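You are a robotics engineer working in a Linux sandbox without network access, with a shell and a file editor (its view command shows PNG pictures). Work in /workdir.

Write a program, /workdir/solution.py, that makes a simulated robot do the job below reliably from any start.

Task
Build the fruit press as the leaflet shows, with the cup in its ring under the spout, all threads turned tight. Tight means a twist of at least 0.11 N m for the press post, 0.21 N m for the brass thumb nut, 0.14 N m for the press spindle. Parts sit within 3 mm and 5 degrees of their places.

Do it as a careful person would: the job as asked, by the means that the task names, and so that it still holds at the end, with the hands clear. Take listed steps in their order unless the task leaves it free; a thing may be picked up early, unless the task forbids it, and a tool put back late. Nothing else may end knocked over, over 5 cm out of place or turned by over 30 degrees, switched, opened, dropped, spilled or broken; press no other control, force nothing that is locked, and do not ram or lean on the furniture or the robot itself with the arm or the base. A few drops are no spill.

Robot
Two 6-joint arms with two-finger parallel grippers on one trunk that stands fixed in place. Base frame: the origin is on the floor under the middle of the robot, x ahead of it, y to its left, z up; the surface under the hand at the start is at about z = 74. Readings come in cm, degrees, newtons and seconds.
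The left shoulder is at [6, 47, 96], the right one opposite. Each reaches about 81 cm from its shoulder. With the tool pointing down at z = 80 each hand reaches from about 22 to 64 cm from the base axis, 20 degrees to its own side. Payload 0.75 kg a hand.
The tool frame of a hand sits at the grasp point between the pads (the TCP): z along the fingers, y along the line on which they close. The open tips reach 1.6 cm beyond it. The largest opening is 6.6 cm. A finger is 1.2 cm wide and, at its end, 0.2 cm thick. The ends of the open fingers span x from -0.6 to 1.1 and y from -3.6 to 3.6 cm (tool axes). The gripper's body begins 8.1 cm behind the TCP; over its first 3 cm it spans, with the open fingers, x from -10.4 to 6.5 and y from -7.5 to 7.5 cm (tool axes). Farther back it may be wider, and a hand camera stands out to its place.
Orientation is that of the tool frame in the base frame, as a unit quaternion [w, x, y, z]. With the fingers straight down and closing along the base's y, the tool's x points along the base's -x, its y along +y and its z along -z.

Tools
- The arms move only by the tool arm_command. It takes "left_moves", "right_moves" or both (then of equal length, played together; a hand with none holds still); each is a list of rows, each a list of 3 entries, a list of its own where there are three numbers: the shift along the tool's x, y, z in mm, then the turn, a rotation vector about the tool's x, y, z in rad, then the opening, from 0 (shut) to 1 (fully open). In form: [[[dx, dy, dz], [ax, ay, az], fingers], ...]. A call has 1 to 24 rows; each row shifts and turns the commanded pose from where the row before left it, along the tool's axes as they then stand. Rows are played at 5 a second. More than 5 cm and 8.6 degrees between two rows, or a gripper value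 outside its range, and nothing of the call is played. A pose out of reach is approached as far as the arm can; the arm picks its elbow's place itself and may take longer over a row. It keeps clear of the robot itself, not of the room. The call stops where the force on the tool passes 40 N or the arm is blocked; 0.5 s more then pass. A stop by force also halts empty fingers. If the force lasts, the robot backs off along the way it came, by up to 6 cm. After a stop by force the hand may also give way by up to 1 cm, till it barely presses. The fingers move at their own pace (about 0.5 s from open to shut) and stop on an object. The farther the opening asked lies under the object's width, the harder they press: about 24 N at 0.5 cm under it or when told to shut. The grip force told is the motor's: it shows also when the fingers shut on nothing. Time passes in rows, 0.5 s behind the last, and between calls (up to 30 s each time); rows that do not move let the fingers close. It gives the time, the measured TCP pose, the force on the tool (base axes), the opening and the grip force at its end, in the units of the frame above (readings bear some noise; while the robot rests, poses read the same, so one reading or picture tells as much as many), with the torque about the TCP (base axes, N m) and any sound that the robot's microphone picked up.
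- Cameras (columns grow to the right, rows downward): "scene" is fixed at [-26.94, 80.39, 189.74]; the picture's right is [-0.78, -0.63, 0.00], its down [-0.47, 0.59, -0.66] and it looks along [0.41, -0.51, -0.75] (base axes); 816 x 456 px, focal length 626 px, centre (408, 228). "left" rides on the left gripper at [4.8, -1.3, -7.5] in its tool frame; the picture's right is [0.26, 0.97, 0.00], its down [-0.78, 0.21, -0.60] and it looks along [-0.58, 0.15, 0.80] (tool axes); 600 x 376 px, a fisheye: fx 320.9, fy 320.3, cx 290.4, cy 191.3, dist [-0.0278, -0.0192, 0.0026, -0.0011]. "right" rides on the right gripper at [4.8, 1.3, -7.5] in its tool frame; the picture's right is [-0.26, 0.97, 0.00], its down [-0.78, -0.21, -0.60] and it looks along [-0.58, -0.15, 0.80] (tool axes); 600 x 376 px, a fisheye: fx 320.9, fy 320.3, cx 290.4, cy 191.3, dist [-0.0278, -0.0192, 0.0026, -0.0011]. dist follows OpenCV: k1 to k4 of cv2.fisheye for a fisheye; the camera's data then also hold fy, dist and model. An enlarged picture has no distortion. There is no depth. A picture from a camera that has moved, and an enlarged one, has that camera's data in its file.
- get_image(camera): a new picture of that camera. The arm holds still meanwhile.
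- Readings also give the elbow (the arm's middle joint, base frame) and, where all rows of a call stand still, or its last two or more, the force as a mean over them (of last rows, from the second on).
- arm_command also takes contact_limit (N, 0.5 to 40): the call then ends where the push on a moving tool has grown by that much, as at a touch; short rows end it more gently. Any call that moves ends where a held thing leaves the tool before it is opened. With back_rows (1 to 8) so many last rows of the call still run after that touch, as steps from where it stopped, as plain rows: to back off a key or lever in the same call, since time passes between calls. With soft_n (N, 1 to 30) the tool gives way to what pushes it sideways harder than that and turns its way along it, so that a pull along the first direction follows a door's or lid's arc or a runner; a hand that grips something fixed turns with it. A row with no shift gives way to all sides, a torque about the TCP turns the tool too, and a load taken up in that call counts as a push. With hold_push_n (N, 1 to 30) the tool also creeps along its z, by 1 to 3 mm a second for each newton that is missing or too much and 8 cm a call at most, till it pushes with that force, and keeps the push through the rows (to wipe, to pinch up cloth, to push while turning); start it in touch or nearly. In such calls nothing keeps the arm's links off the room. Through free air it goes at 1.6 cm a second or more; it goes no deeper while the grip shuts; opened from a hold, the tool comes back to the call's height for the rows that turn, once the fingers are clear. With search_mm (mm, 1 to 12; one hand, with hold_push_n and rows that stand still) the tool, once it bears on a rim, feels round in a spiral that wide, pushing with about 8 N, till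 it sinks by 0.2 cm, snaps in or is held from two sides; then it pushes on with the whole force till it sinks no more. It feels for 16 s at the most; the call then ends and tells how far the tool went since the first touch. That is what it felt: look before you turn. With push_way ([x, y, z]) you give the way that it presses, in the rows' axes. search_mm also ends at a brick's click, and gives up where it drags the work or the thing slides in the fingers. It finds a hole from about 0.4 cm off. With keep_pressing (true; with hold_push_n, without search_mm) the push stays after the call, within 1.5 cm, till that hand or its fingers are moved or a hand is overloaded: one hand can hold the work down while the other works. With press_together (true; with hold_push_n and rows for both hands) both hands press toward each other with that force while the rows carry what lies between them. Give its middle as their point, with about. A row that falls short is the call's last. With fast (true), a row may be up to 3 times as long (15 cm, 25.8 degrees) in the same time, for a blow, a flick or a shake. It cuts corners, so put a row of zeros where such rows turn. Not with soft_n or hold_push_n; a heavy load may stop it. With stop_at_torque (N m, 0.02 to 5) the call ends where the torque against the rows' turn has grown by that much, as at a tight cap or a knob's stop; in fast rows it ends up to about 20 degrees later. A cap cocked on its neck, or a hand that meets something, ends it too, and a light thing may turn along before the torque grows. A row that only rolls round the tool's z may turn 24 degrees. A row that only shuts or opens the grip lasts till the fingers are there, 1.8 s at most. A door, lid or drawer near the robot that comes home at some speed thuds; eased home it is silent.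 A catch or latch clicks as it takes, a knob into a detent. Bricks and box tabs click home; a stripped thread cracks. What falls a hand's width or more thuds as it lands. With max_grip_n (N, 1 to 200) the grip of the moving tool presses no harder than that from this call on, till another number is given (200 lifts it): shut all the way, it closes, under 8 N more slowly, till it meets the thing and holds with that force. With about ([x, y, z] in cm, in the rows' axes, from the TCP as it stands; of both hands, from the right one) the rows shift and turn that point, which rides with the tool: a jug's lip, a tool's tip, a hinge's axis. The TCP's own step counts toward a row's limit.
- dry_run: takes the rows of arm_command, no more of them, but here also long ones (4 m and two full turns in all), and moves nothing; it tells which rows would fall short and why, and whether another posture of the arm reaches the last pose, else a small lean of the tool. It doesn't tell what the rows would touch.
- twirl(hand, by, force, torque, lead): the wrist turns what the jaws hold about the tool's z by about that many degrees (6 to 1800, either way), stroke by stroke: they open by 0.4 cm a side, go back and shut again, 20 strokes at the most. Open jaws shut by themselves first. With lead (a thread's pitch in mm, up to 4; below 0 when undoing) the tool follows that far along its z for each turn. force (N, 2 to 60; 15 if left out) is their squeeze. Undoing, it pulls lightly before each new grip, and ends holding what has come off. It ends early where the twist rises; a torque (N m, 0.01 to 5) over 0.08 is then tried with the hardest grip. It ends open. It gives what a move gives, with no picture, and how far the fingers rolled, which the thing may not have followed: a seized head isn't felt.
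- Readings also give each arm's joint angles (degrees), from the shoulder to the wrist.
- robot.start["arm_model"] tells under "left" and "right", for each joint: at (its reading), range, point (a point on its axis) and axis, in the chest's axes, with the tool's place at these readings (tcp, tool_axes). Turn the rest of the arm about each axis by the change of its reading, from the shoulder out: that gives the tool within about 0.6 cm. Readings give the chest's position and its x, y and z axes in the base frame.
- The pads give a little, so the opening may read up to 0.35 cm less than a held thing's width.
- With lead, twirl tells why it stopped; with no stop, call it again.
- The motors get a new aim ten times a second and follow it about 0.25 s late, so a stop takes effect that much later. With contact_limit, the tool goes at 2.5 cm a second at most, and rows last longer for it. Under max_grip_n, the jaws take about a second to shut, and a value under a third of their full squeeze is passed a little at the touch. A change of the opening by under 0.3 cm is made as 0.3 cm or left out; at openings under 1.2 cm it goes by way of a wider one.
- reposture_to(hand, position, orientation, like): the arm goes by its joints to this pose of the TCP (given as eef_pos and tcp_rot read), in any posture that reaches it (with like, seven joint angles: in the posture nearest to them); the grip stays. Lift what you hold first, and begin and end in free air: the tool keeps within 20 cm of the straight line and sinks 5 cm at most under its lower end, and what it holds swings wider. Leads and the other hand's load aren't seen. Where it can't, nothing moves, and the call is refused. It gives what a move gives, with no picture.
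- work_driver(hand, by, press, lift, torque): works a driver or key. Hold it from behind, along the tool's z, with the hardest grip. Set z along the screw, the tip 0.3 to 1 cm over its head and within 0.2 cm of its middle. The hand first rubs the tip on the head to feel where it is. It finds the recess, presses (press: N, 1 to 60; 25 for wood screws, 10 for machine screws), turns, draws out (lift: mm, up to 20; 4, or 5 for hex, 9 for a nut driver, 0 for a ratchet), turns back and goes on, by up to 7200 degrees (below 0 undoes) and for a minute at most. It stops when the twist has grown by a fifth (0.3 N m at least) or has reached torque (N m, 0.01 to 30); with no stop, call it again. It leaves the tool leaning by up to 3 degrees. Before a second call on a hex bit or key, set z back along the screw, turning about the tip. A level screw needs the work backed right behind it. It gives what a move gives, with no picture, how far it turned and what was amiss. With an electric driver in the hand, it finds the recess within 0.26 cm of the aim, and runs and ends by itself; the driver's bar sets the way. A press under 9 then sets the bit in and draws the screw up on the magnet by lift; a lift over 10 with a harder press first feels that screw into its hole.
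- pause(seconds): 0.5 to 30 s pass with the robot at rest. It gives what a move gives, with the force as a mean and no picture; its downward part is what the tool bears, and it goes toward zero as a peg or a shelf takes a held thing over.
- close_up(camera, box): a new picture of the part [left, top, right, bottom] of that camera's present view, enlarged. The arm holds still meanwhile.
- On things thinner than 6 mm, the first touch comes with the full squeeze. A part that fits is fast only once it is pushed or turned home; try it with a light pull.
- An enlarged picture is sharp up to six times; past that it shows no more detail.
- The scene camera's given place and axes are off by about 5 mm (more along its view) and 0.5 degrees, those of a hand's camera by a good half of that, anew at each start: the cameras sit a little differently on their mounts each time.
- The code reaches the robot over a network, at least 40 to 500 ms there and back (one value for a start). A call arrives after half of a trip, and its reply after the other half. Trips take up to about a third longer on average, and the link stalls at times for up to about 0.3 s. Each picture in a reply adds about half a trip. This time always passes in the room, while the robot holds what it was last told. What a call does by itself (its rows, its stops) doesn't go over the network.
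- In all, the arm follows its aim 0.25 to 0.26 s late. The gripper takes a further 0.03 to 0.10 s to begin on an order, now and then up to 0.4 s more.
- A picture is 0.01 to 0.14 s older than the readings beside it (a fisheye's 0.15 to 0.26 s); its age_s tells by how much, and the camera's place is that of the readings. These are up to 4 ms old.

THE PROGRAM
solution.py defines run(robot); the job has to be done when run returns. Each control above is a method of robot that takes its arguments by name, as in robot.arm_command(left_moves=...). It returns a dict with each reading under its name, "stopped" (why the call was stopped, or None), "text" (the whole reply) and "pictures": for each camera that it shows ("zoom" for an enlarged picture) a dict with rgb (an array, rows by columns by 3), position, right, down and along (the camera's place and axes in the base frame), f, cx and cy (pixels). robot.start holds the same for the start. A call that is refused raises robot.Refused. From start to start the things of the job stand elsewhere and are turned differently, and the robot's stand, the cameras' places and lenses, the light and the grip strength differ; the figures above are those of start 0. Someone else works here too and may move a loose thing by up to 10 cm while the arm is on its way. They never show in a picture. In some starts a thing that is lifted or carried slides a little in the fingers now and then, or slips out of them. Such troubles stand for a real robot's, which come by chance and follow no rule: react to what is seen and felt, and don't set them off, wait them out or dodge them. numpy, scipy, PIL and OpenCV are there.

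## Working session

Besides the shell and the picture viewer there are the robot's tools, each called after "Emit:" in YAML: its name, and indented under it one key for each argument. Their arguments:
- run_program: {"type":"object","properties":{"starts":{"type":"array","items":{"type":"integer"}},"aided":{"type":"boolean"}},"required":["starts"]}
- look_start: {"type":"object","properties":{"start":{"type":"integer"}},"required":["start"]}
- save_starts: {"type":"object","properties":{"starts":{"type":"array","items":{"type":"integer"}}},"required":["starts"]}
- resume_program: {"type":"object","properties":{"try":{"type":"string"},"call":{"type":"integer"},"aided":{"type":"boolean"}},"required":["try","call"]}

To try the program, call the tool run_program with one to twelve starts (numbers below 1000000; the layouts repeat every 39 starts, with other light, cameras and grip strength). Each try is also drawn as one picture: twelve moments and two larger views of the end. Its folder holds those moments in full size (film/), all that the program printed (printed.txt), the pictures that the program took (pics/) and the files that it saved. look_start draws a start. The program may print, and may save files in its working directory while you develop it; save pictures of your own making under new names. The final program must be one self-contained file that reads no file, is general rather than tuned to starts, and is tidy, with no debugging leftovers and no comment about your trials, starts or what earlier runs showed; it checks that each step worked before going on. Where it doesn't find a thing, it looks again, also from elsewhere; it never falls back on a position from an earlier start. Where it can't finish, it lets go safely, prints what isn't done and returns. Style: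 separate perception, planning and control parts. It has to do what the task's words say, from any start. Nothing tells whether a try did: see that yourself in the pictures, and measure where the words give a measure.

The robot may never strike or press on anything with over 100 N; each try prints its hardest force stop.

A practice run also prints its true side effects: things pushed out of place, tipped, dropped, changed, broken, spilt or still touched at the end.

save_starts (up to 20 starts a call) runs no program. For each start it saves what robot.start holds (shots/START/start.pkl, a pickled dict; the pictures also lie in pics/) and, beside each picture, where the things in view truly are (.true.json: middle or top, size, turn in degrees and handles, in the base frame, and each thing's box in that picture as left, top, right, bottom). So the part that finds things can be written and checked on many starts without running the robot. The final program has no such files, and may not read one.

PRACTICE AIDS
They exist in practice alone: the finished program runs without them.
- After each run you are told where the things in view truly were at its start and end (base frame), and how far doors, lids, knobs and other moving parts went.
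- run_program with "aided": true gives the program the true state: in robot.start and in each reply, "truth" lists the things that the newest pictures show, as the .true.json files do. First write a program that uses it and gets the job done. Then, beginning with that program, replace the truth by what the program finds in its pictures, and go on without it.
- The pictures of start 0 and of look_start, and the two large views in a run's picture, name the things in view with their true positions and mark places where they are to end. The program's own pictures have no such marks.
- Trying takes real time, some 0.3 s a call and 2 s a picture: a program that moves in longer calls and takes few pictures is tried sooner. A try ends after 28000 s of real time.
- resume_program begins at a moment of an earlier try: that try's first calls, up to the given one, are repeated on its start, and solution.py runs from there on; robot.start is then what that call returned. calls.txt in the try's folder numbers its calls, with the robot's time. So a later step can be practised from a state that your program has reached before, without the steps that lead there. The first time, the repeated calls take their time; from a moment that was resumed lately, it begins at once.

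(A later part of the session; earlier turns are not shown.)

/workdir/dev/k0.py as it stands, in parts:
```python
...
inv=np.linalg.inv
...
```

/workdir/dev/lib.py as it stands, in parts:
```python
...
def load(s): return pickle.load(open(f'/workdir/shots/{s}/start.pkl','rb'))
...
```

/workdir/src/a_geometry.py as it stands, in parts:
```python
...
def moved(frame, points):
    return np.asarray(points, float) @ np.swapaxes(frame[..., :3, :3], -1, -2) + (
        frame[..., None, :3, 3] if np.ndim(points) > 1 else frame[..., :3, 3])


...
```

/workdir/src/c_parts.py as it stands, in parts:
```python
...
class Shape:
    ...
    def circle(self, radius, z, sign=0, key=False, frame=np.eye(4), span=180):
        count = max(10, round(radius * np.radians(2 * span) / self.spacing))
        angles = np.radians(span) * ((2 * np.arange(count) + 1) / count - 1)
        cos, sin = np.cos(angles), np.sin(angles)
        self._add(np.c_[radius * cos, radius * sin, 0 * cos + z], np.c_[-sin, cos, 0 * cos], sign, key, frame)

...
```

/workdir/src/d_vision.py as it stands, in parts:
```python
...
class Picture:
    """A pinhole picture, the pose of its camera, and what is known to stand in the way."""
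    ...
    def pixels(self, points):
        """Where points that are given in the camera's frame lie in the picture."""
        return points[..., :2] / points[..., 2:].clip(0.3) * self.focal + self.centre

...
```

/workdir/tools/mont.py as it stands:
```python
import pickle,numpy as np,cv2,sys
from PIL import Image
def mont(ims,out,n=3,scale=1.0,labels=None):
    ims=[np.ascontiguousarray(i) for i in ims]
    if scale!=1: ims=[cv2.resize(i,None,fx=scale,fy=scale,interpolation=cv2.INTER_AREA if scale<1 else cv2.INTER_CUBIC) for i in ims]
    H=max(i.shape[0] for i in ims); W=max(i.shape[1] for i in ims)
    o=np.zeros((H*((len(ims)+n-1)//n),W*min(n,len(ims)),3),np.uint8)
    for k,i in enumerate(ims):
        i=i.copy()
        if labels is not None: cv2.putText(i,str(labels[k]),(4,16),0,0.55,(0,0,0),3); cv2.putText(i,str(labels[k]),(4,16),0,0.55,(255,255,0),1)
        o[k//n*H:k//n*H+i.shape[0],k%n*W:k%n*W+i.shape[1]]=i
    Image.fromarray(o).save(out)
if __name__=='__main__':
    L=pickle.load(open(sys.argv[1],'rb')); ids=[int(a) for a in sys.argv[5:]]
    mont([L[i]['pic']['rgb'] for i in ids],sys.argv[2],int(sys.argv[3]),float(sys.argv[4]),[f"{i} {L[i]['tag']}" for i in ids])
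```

View /workdir/view/a.png

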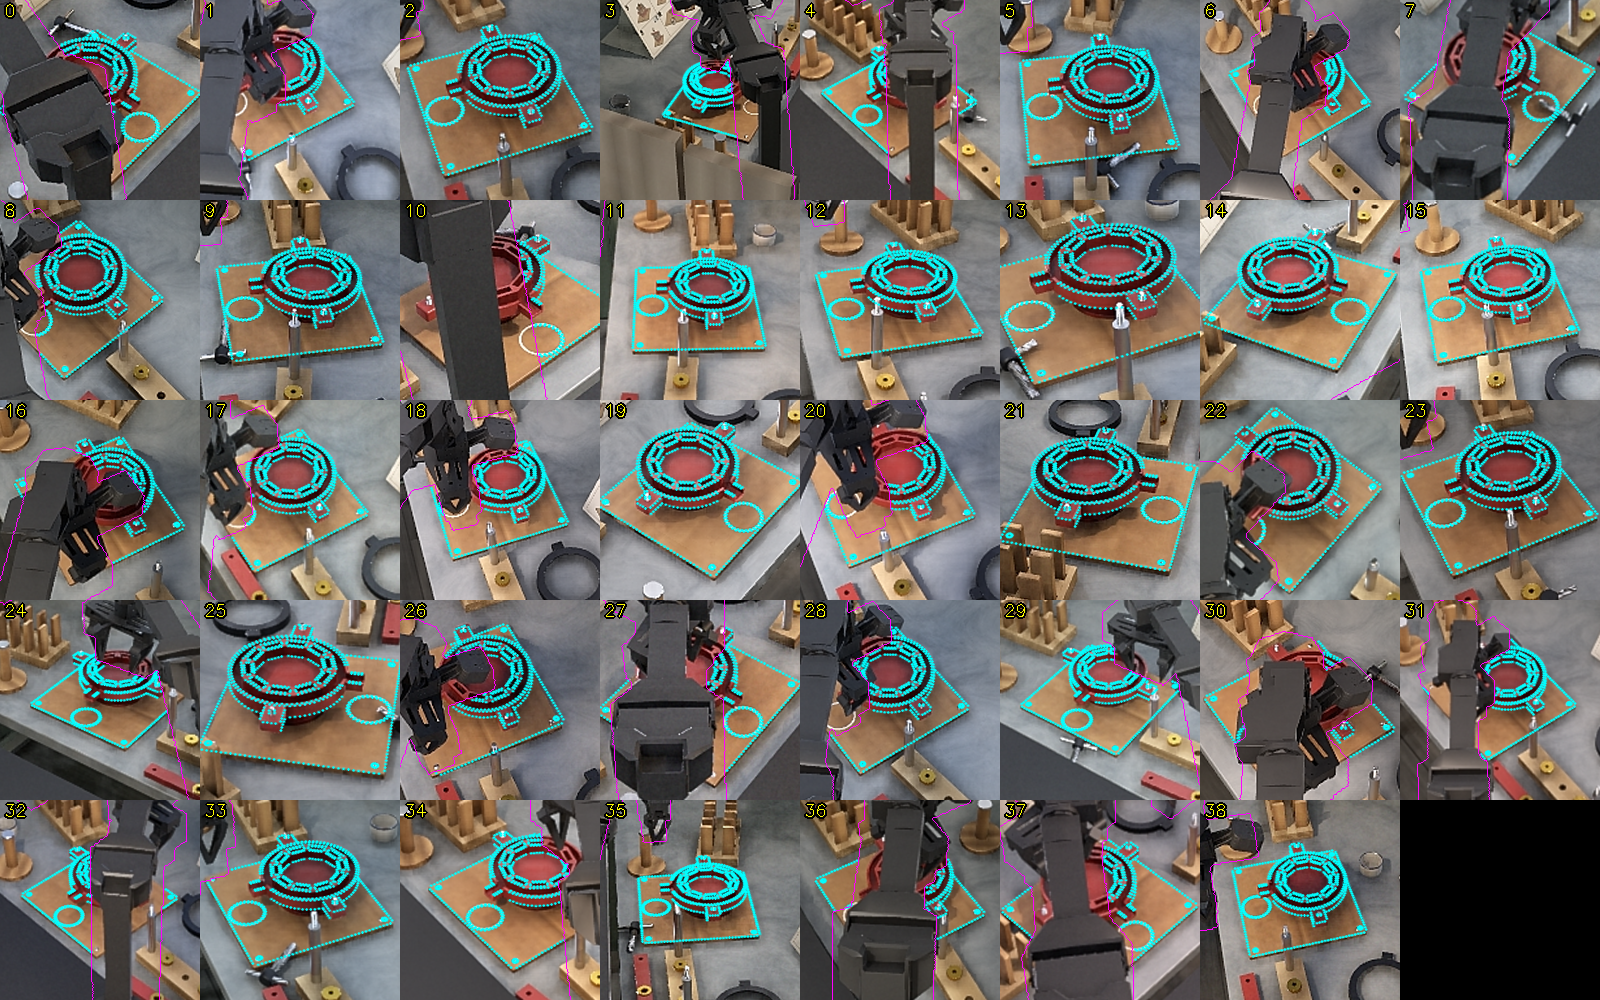

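```bash
cd /workdir/dev; export OMP_NUM_THREADS=1 OPENBLAS_NUM_THREADS=1; cat > t7.py <<'EOF'
from lib import *
B=pickle.load(open('bases.pkl','rb'))
ims=[]
wy,wx,wz,px,pz,py=map(float,sys.argv[1:7])
for s in map(int,sys.argv[7:]):
    d=load(s); pic=Picture(d['pictures']['scene']); im=pic.rgb.copy(); b=B[s][:3,3]
    def L(a,c,col):
        P=moved(inv(pic.camera),np.linspace(a,c,60)); P=P[P[:,2]>5]
        for u in pic.pixels(P): cv2.circle(im,tuple(np.round(u).astype(int).tolist()),1,col,-1)
    for z in (74,wz):
        L([b[0]+wx,b[1]+wy,z],[-20,b[1]+wy,z],(255,0,0)); L([b[0]+wx,b[1]+wy,z],[b[0]+wx,-70,z],(255,0,0))
    L([px,-py,pz],[px,py,pz],(0,255,0)); L([px,py,pz],[-30,py,pz],(0,255,0)); L([px,-py,pz],[-30,-py,pz],(0,255,0))
    ims.append(im); print(s,pic.camera[:3,3],d['left_eef_pos'],d['right_eef_pos'],b)
mont(ims,'/workdir/view/a.png',2,labels=sys.argv[7:])
EOF
python t7.py 64 60 105 20 83.3 65 22 19 24 3 35 38
```

```text
22 [ 18.22 -44.11 191.45] [31.41, 85.69, 100.33] [31.35, -16.26, 105.62] [56.23 -4.77 74.2 ]
19 [-10.76  72.23 182.51] [33.74, 84.58, 104.84] [31.47, -15.98, 109.88] [52.46 -5.08 74.98]
24 [-69.54 -80.35 186.68] [39.7, 34.24, 101.61] [34.79, -5.63, 101.39] [53.87 10.57 73.9 ]
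3 [-35.75 156.33 227.22] [30.14, 18.48, 108.91] [27.69, -8.15, 107.36] [41.33 -1.1  74.03]
35 [  22.73 -147.4   185.6 ] [34.57, 29.55, 103.43] [28.61, -3.67, 104.16] [41.22  7.15 73.56]
38 [ 42.38 -59.87 163.52] [41.41, 41.49, 103.8] [35.12, -2.94, 100.48] [57.04 13.99 74.26]
```

View /workdir/view/a.png

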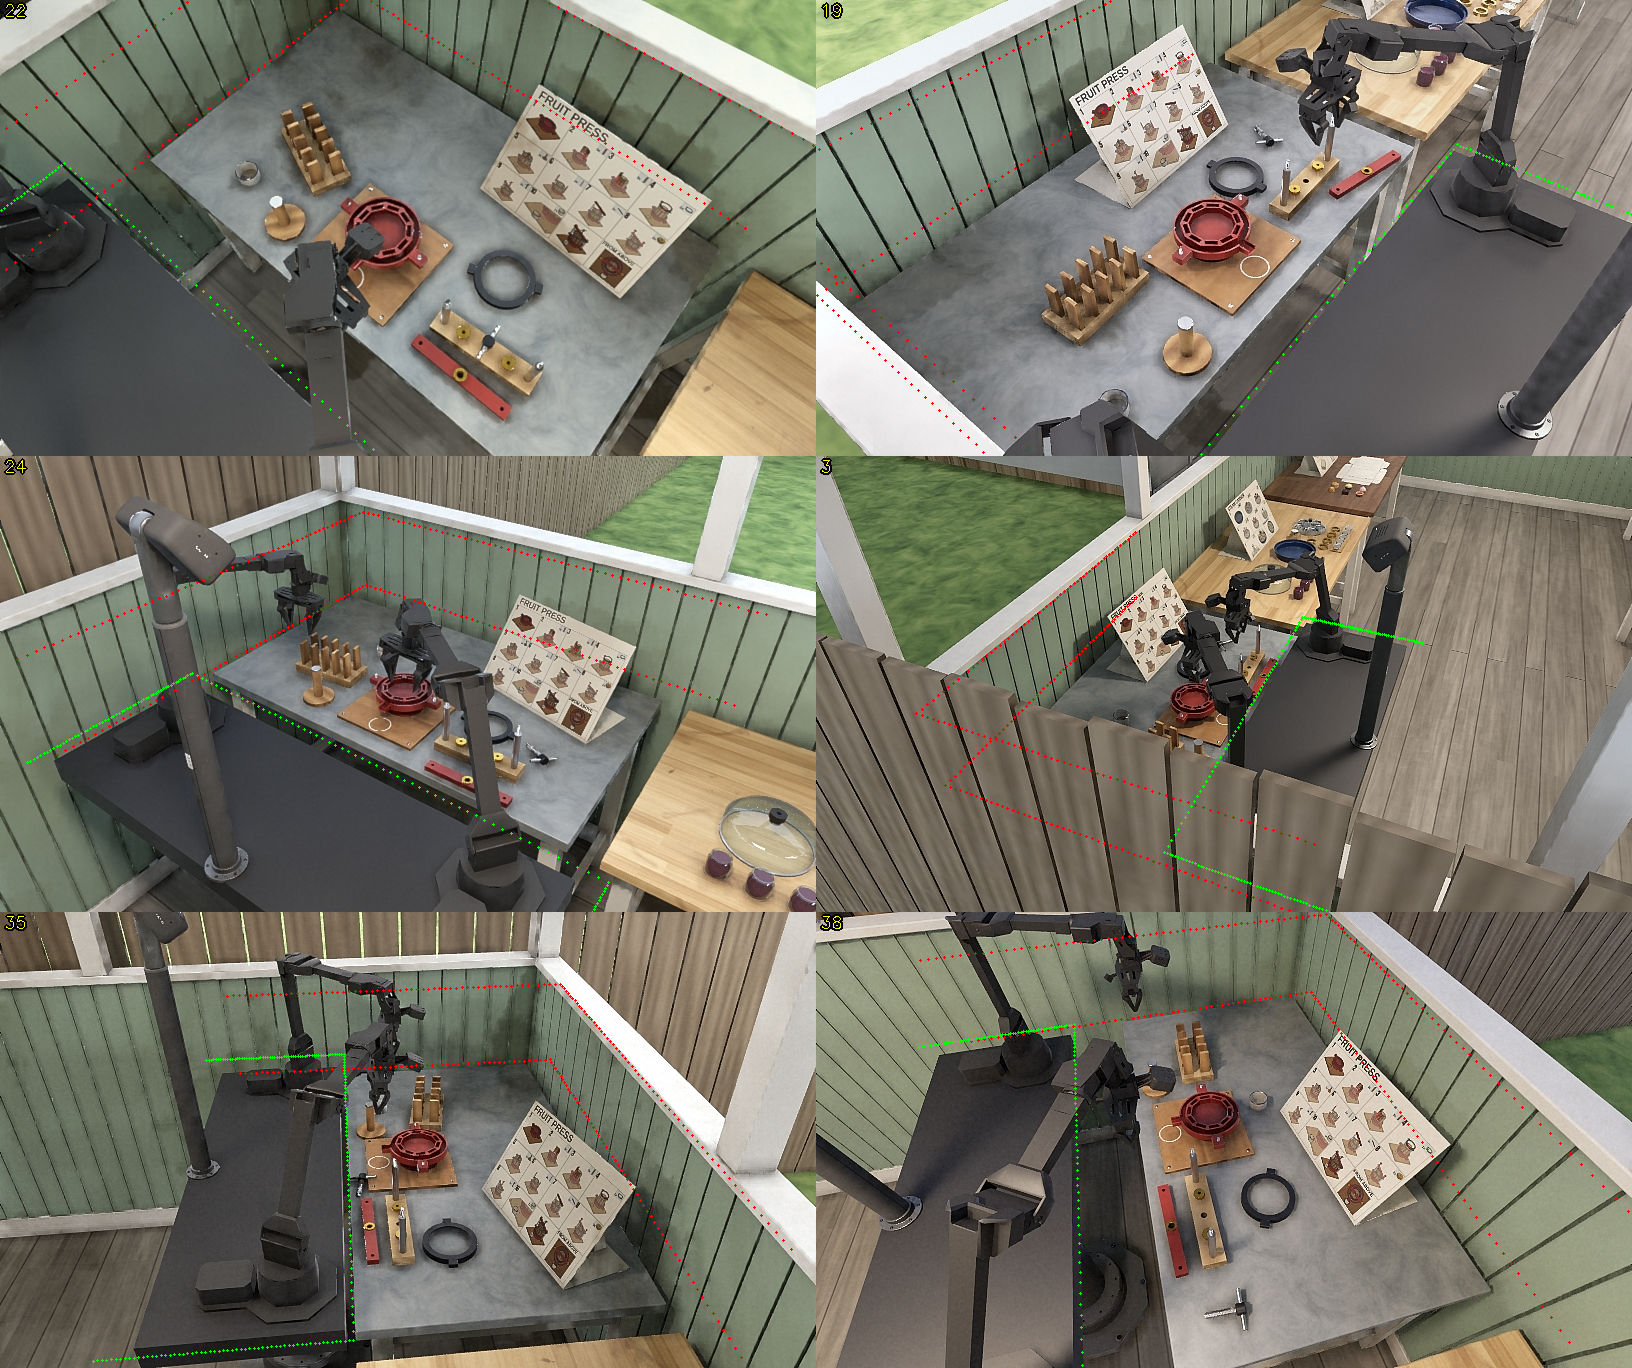

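```bash
cd /workdir/dev; export OMP_NUM_THREADS=1 OPENBLAS_NUM_THREADS=1; cat > t8.py <<'EOF'
from lib import *
B=pickle.load(open('bases.pkl','rb'))
def ray(s,u,v,rel=True):
    pic=Picture(load(s)['pictures']['scene']); d=pic.camera[:3,:3]@[*((np.array([u,v])-pic.centre)/pic.focal),1]
    return pic.camera[:3,3]-(B[s][:3,3]*[1,1,0] if rel else 0),d/norm(d)
def at(s,u,v,z=74,rel=True,ax=2): o,d=ray(s,u,v,rel); return o+d*(z-o[ax])/d[ax]
def tri(*a):
    A=0;b=0
    for o,d in a: M=np.eye(3)-np.outer(d,d); A=A+M; b=b+M@o
    return np.linalg.solve(A,b)
print('table',at(24,660,247),at(24,597,387),at(22,150,158),at(22,293,25),at(22,720,247),at(35,545,160),at(35,665,392),at(38,1492-816,1293-912),at(19,1412-816,148))
print('cap corner',tri(ray(24,343,40),ray(35,538,48)))
print('platform',at(35,345,427,83.3,False),at(35,140,437,83.3,False),at(38,1072-816,500-456+100,83.3,False),at(19,1457-816,158,83.3,False))
print('leaflet feet',at(22,482,187),at(22,620,297),at(19,1127-816,207),at(19,1235-816,117),at(35,482,280),at(35,562,376),at(38,1280-816,1128-912),at(38,1353-816,1225-912),at(24,484,215),at(24,590,287))
print('leaflet top',[at(22,540,86,z) for z in (95,100)],[at(22,712,203,z) for z in (95,100)],[at(35,535,190,z) for z in (95,100)],[at(35,636,278,z) for z in (95,100)])
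# cap edge: points along the inner top edge of the left wall and back wall in views from both sides
for z in (105,110,115):
    print(z,'left',at(24,150,108,z),at(35,200,52,z),at(22,100,18,z),at(19,900-816,365,z),'back',at(24,600,105,z),at(35,700,210,z),at(22,750,75,z),at(19,950-816,40,z))
for s in range(39):
    d=load(s)
    if d['left_eef_pos'][1]>50 or d['right_eef_pos'][1]<-40: print(s,d['left_eef_pos'],d['left_joint angles'],'rel y',round(d['left_eef_pos'][1]-B[s][1,3],1),d['right_eef_pos'])
print([min(load(s)[h+'_eef_pos'][2] for s in range(39)) for h in SIDES],set(round(load(s)['chest position'][2]) for s in range(39)))
print(np.ptp([np.delete(load(s)[h+'_joint angles'],2) for s in range(39) for h in SIDES],axis=0))
EOF
python t8.py
```

```text
table [ 47.68 -62.09  74.  ] [-16.72 -67.89  74.  ] [-20.8   63.24  74.  ] [37.22 68.92 74.  ] [ 51.32 -62.71  74.  ] [55.14 53.67 74.  ] [ 50.37 -61.64  74.  ] [ 51.01 -63.76  74.  ] [-20.38 -63.63  74.  ]
cap corner [ 51.06  65.84 113.35]
platform [ 18.4  -64.64  83.3 ] [-21.66 -63.08  83.3 ] [19.27 47.28 83.3 ] [ 17.76 -59.82  83.3 ]
leaflet feet [28.03 -8.77 74.  ] [ 24.71 -50.65  74.  ] [25.66  1.99 74.  ] [ 27.29 -45.24  74.  ] [ 16.53 -16.69  74.  ] [ 28.22 -54.52  74.  ] [20.99 -5.4  74.  ] [ 28.03 -40.53  74.  ] [31.59 -9.4  74.  ] [ 16.89 -52.27  74.  ]
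leaflet top [array([46.84, -8.35, 95.  ]), array([ 42.44,  -9.96, 100.  ])] [array([ 43.59, -52.86,  95.  ]), array([ 39.36, -52.16, 100.  ])] [array([33.23, -3.34, 95.  ]), array([ 30.37, -11.68, 100.  ])] [array([ 45.78, -45.43,  95.  ]), array([ 42.23, -51.45, 100.  ])]
105 left [-19.47  87.47 105.  ] [-76.88 100.65 105.  ] [ -8.94  75.1  105.  ] [  3.11  67.03 105.  ] back [ 68.3 -29.1 105. ] [ 64.76 -33.38 105.  ] [ 68.94 -43.79 105.  ] [ 76.23   6.99 105.  ]
110 left [-25.84  76.55 110.  ] [-73.26  84.82 110.  ] [-10.62  68.49 110.  ] [ -1.17  67.69 110.  ] back [ 56.56 -32.88 110.  ] [ 59.59 -40.9  110.  ] [ 62.76 -43.53 110.  ] [ 67.23  11.52 110.  ]
115 left [-32.2   65.63 115.  ] [-69.64  68.99 115.  ] [-12.3   61.87 115.  ] [ -5.45  68.36 115.  ] back [ 44.83 -36.67 115.  ] [ 54.43 -48.41 115.  ] [ 56.57 -43.28 115.  ] [ 58.23  16.06 115.  ]
6 [25.24, 65.78, 116.7] [-44.4, -13.1, 0.0, 83.4, 0.1, 110.7, -44.4] rel y 65.5 [32.83, -12.99, 103.51]
8 [24.06, 90.02, 102.37] [-67.2, 22.1, 0.0, 66.5, -0.2, 91.8, -67.4] rel y 86.2 [28.39, -5.49, 104.11]
12 [20.64, 69.18, 103.36] [-56.4, -16.6, 0.0, 112.6, -0.2, 85.2, -56.4] rel y 59.7 [28.72, -2.93, 104.91]
14 [23.3, 67.04, 97.98] [-49.2, -14.8, 0.0, 121.4, 0.0, 74.5, -49.9] rel y 61.2 [35.07, -68.42, 97.27]
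16 [21.7, 68.39, 103.07] [-53.7, -16.5, 0.0, 113.1, 0.0, 84.7, -53.6] rel y 57.4 [33.8, -9.74, 98.39]
19 [33.74, 84.58, 104.84] [-53.5, 22.6, 0.0, 61.0, -0.2, 96.8, -53.3] rel y 89.7 [31.47, -15.98, 109.88]
22 [31.41, 85.69, 100.33] [-56.8, 22.0, 0.0, 70.4, 0.1, 88.9, -56.5] rel y 90.5 [31.35, -16.26, 105.62]
[97.98, 97.27] {96}
[131.2  59.4  86.3   0.5  36.2 131.2]
```

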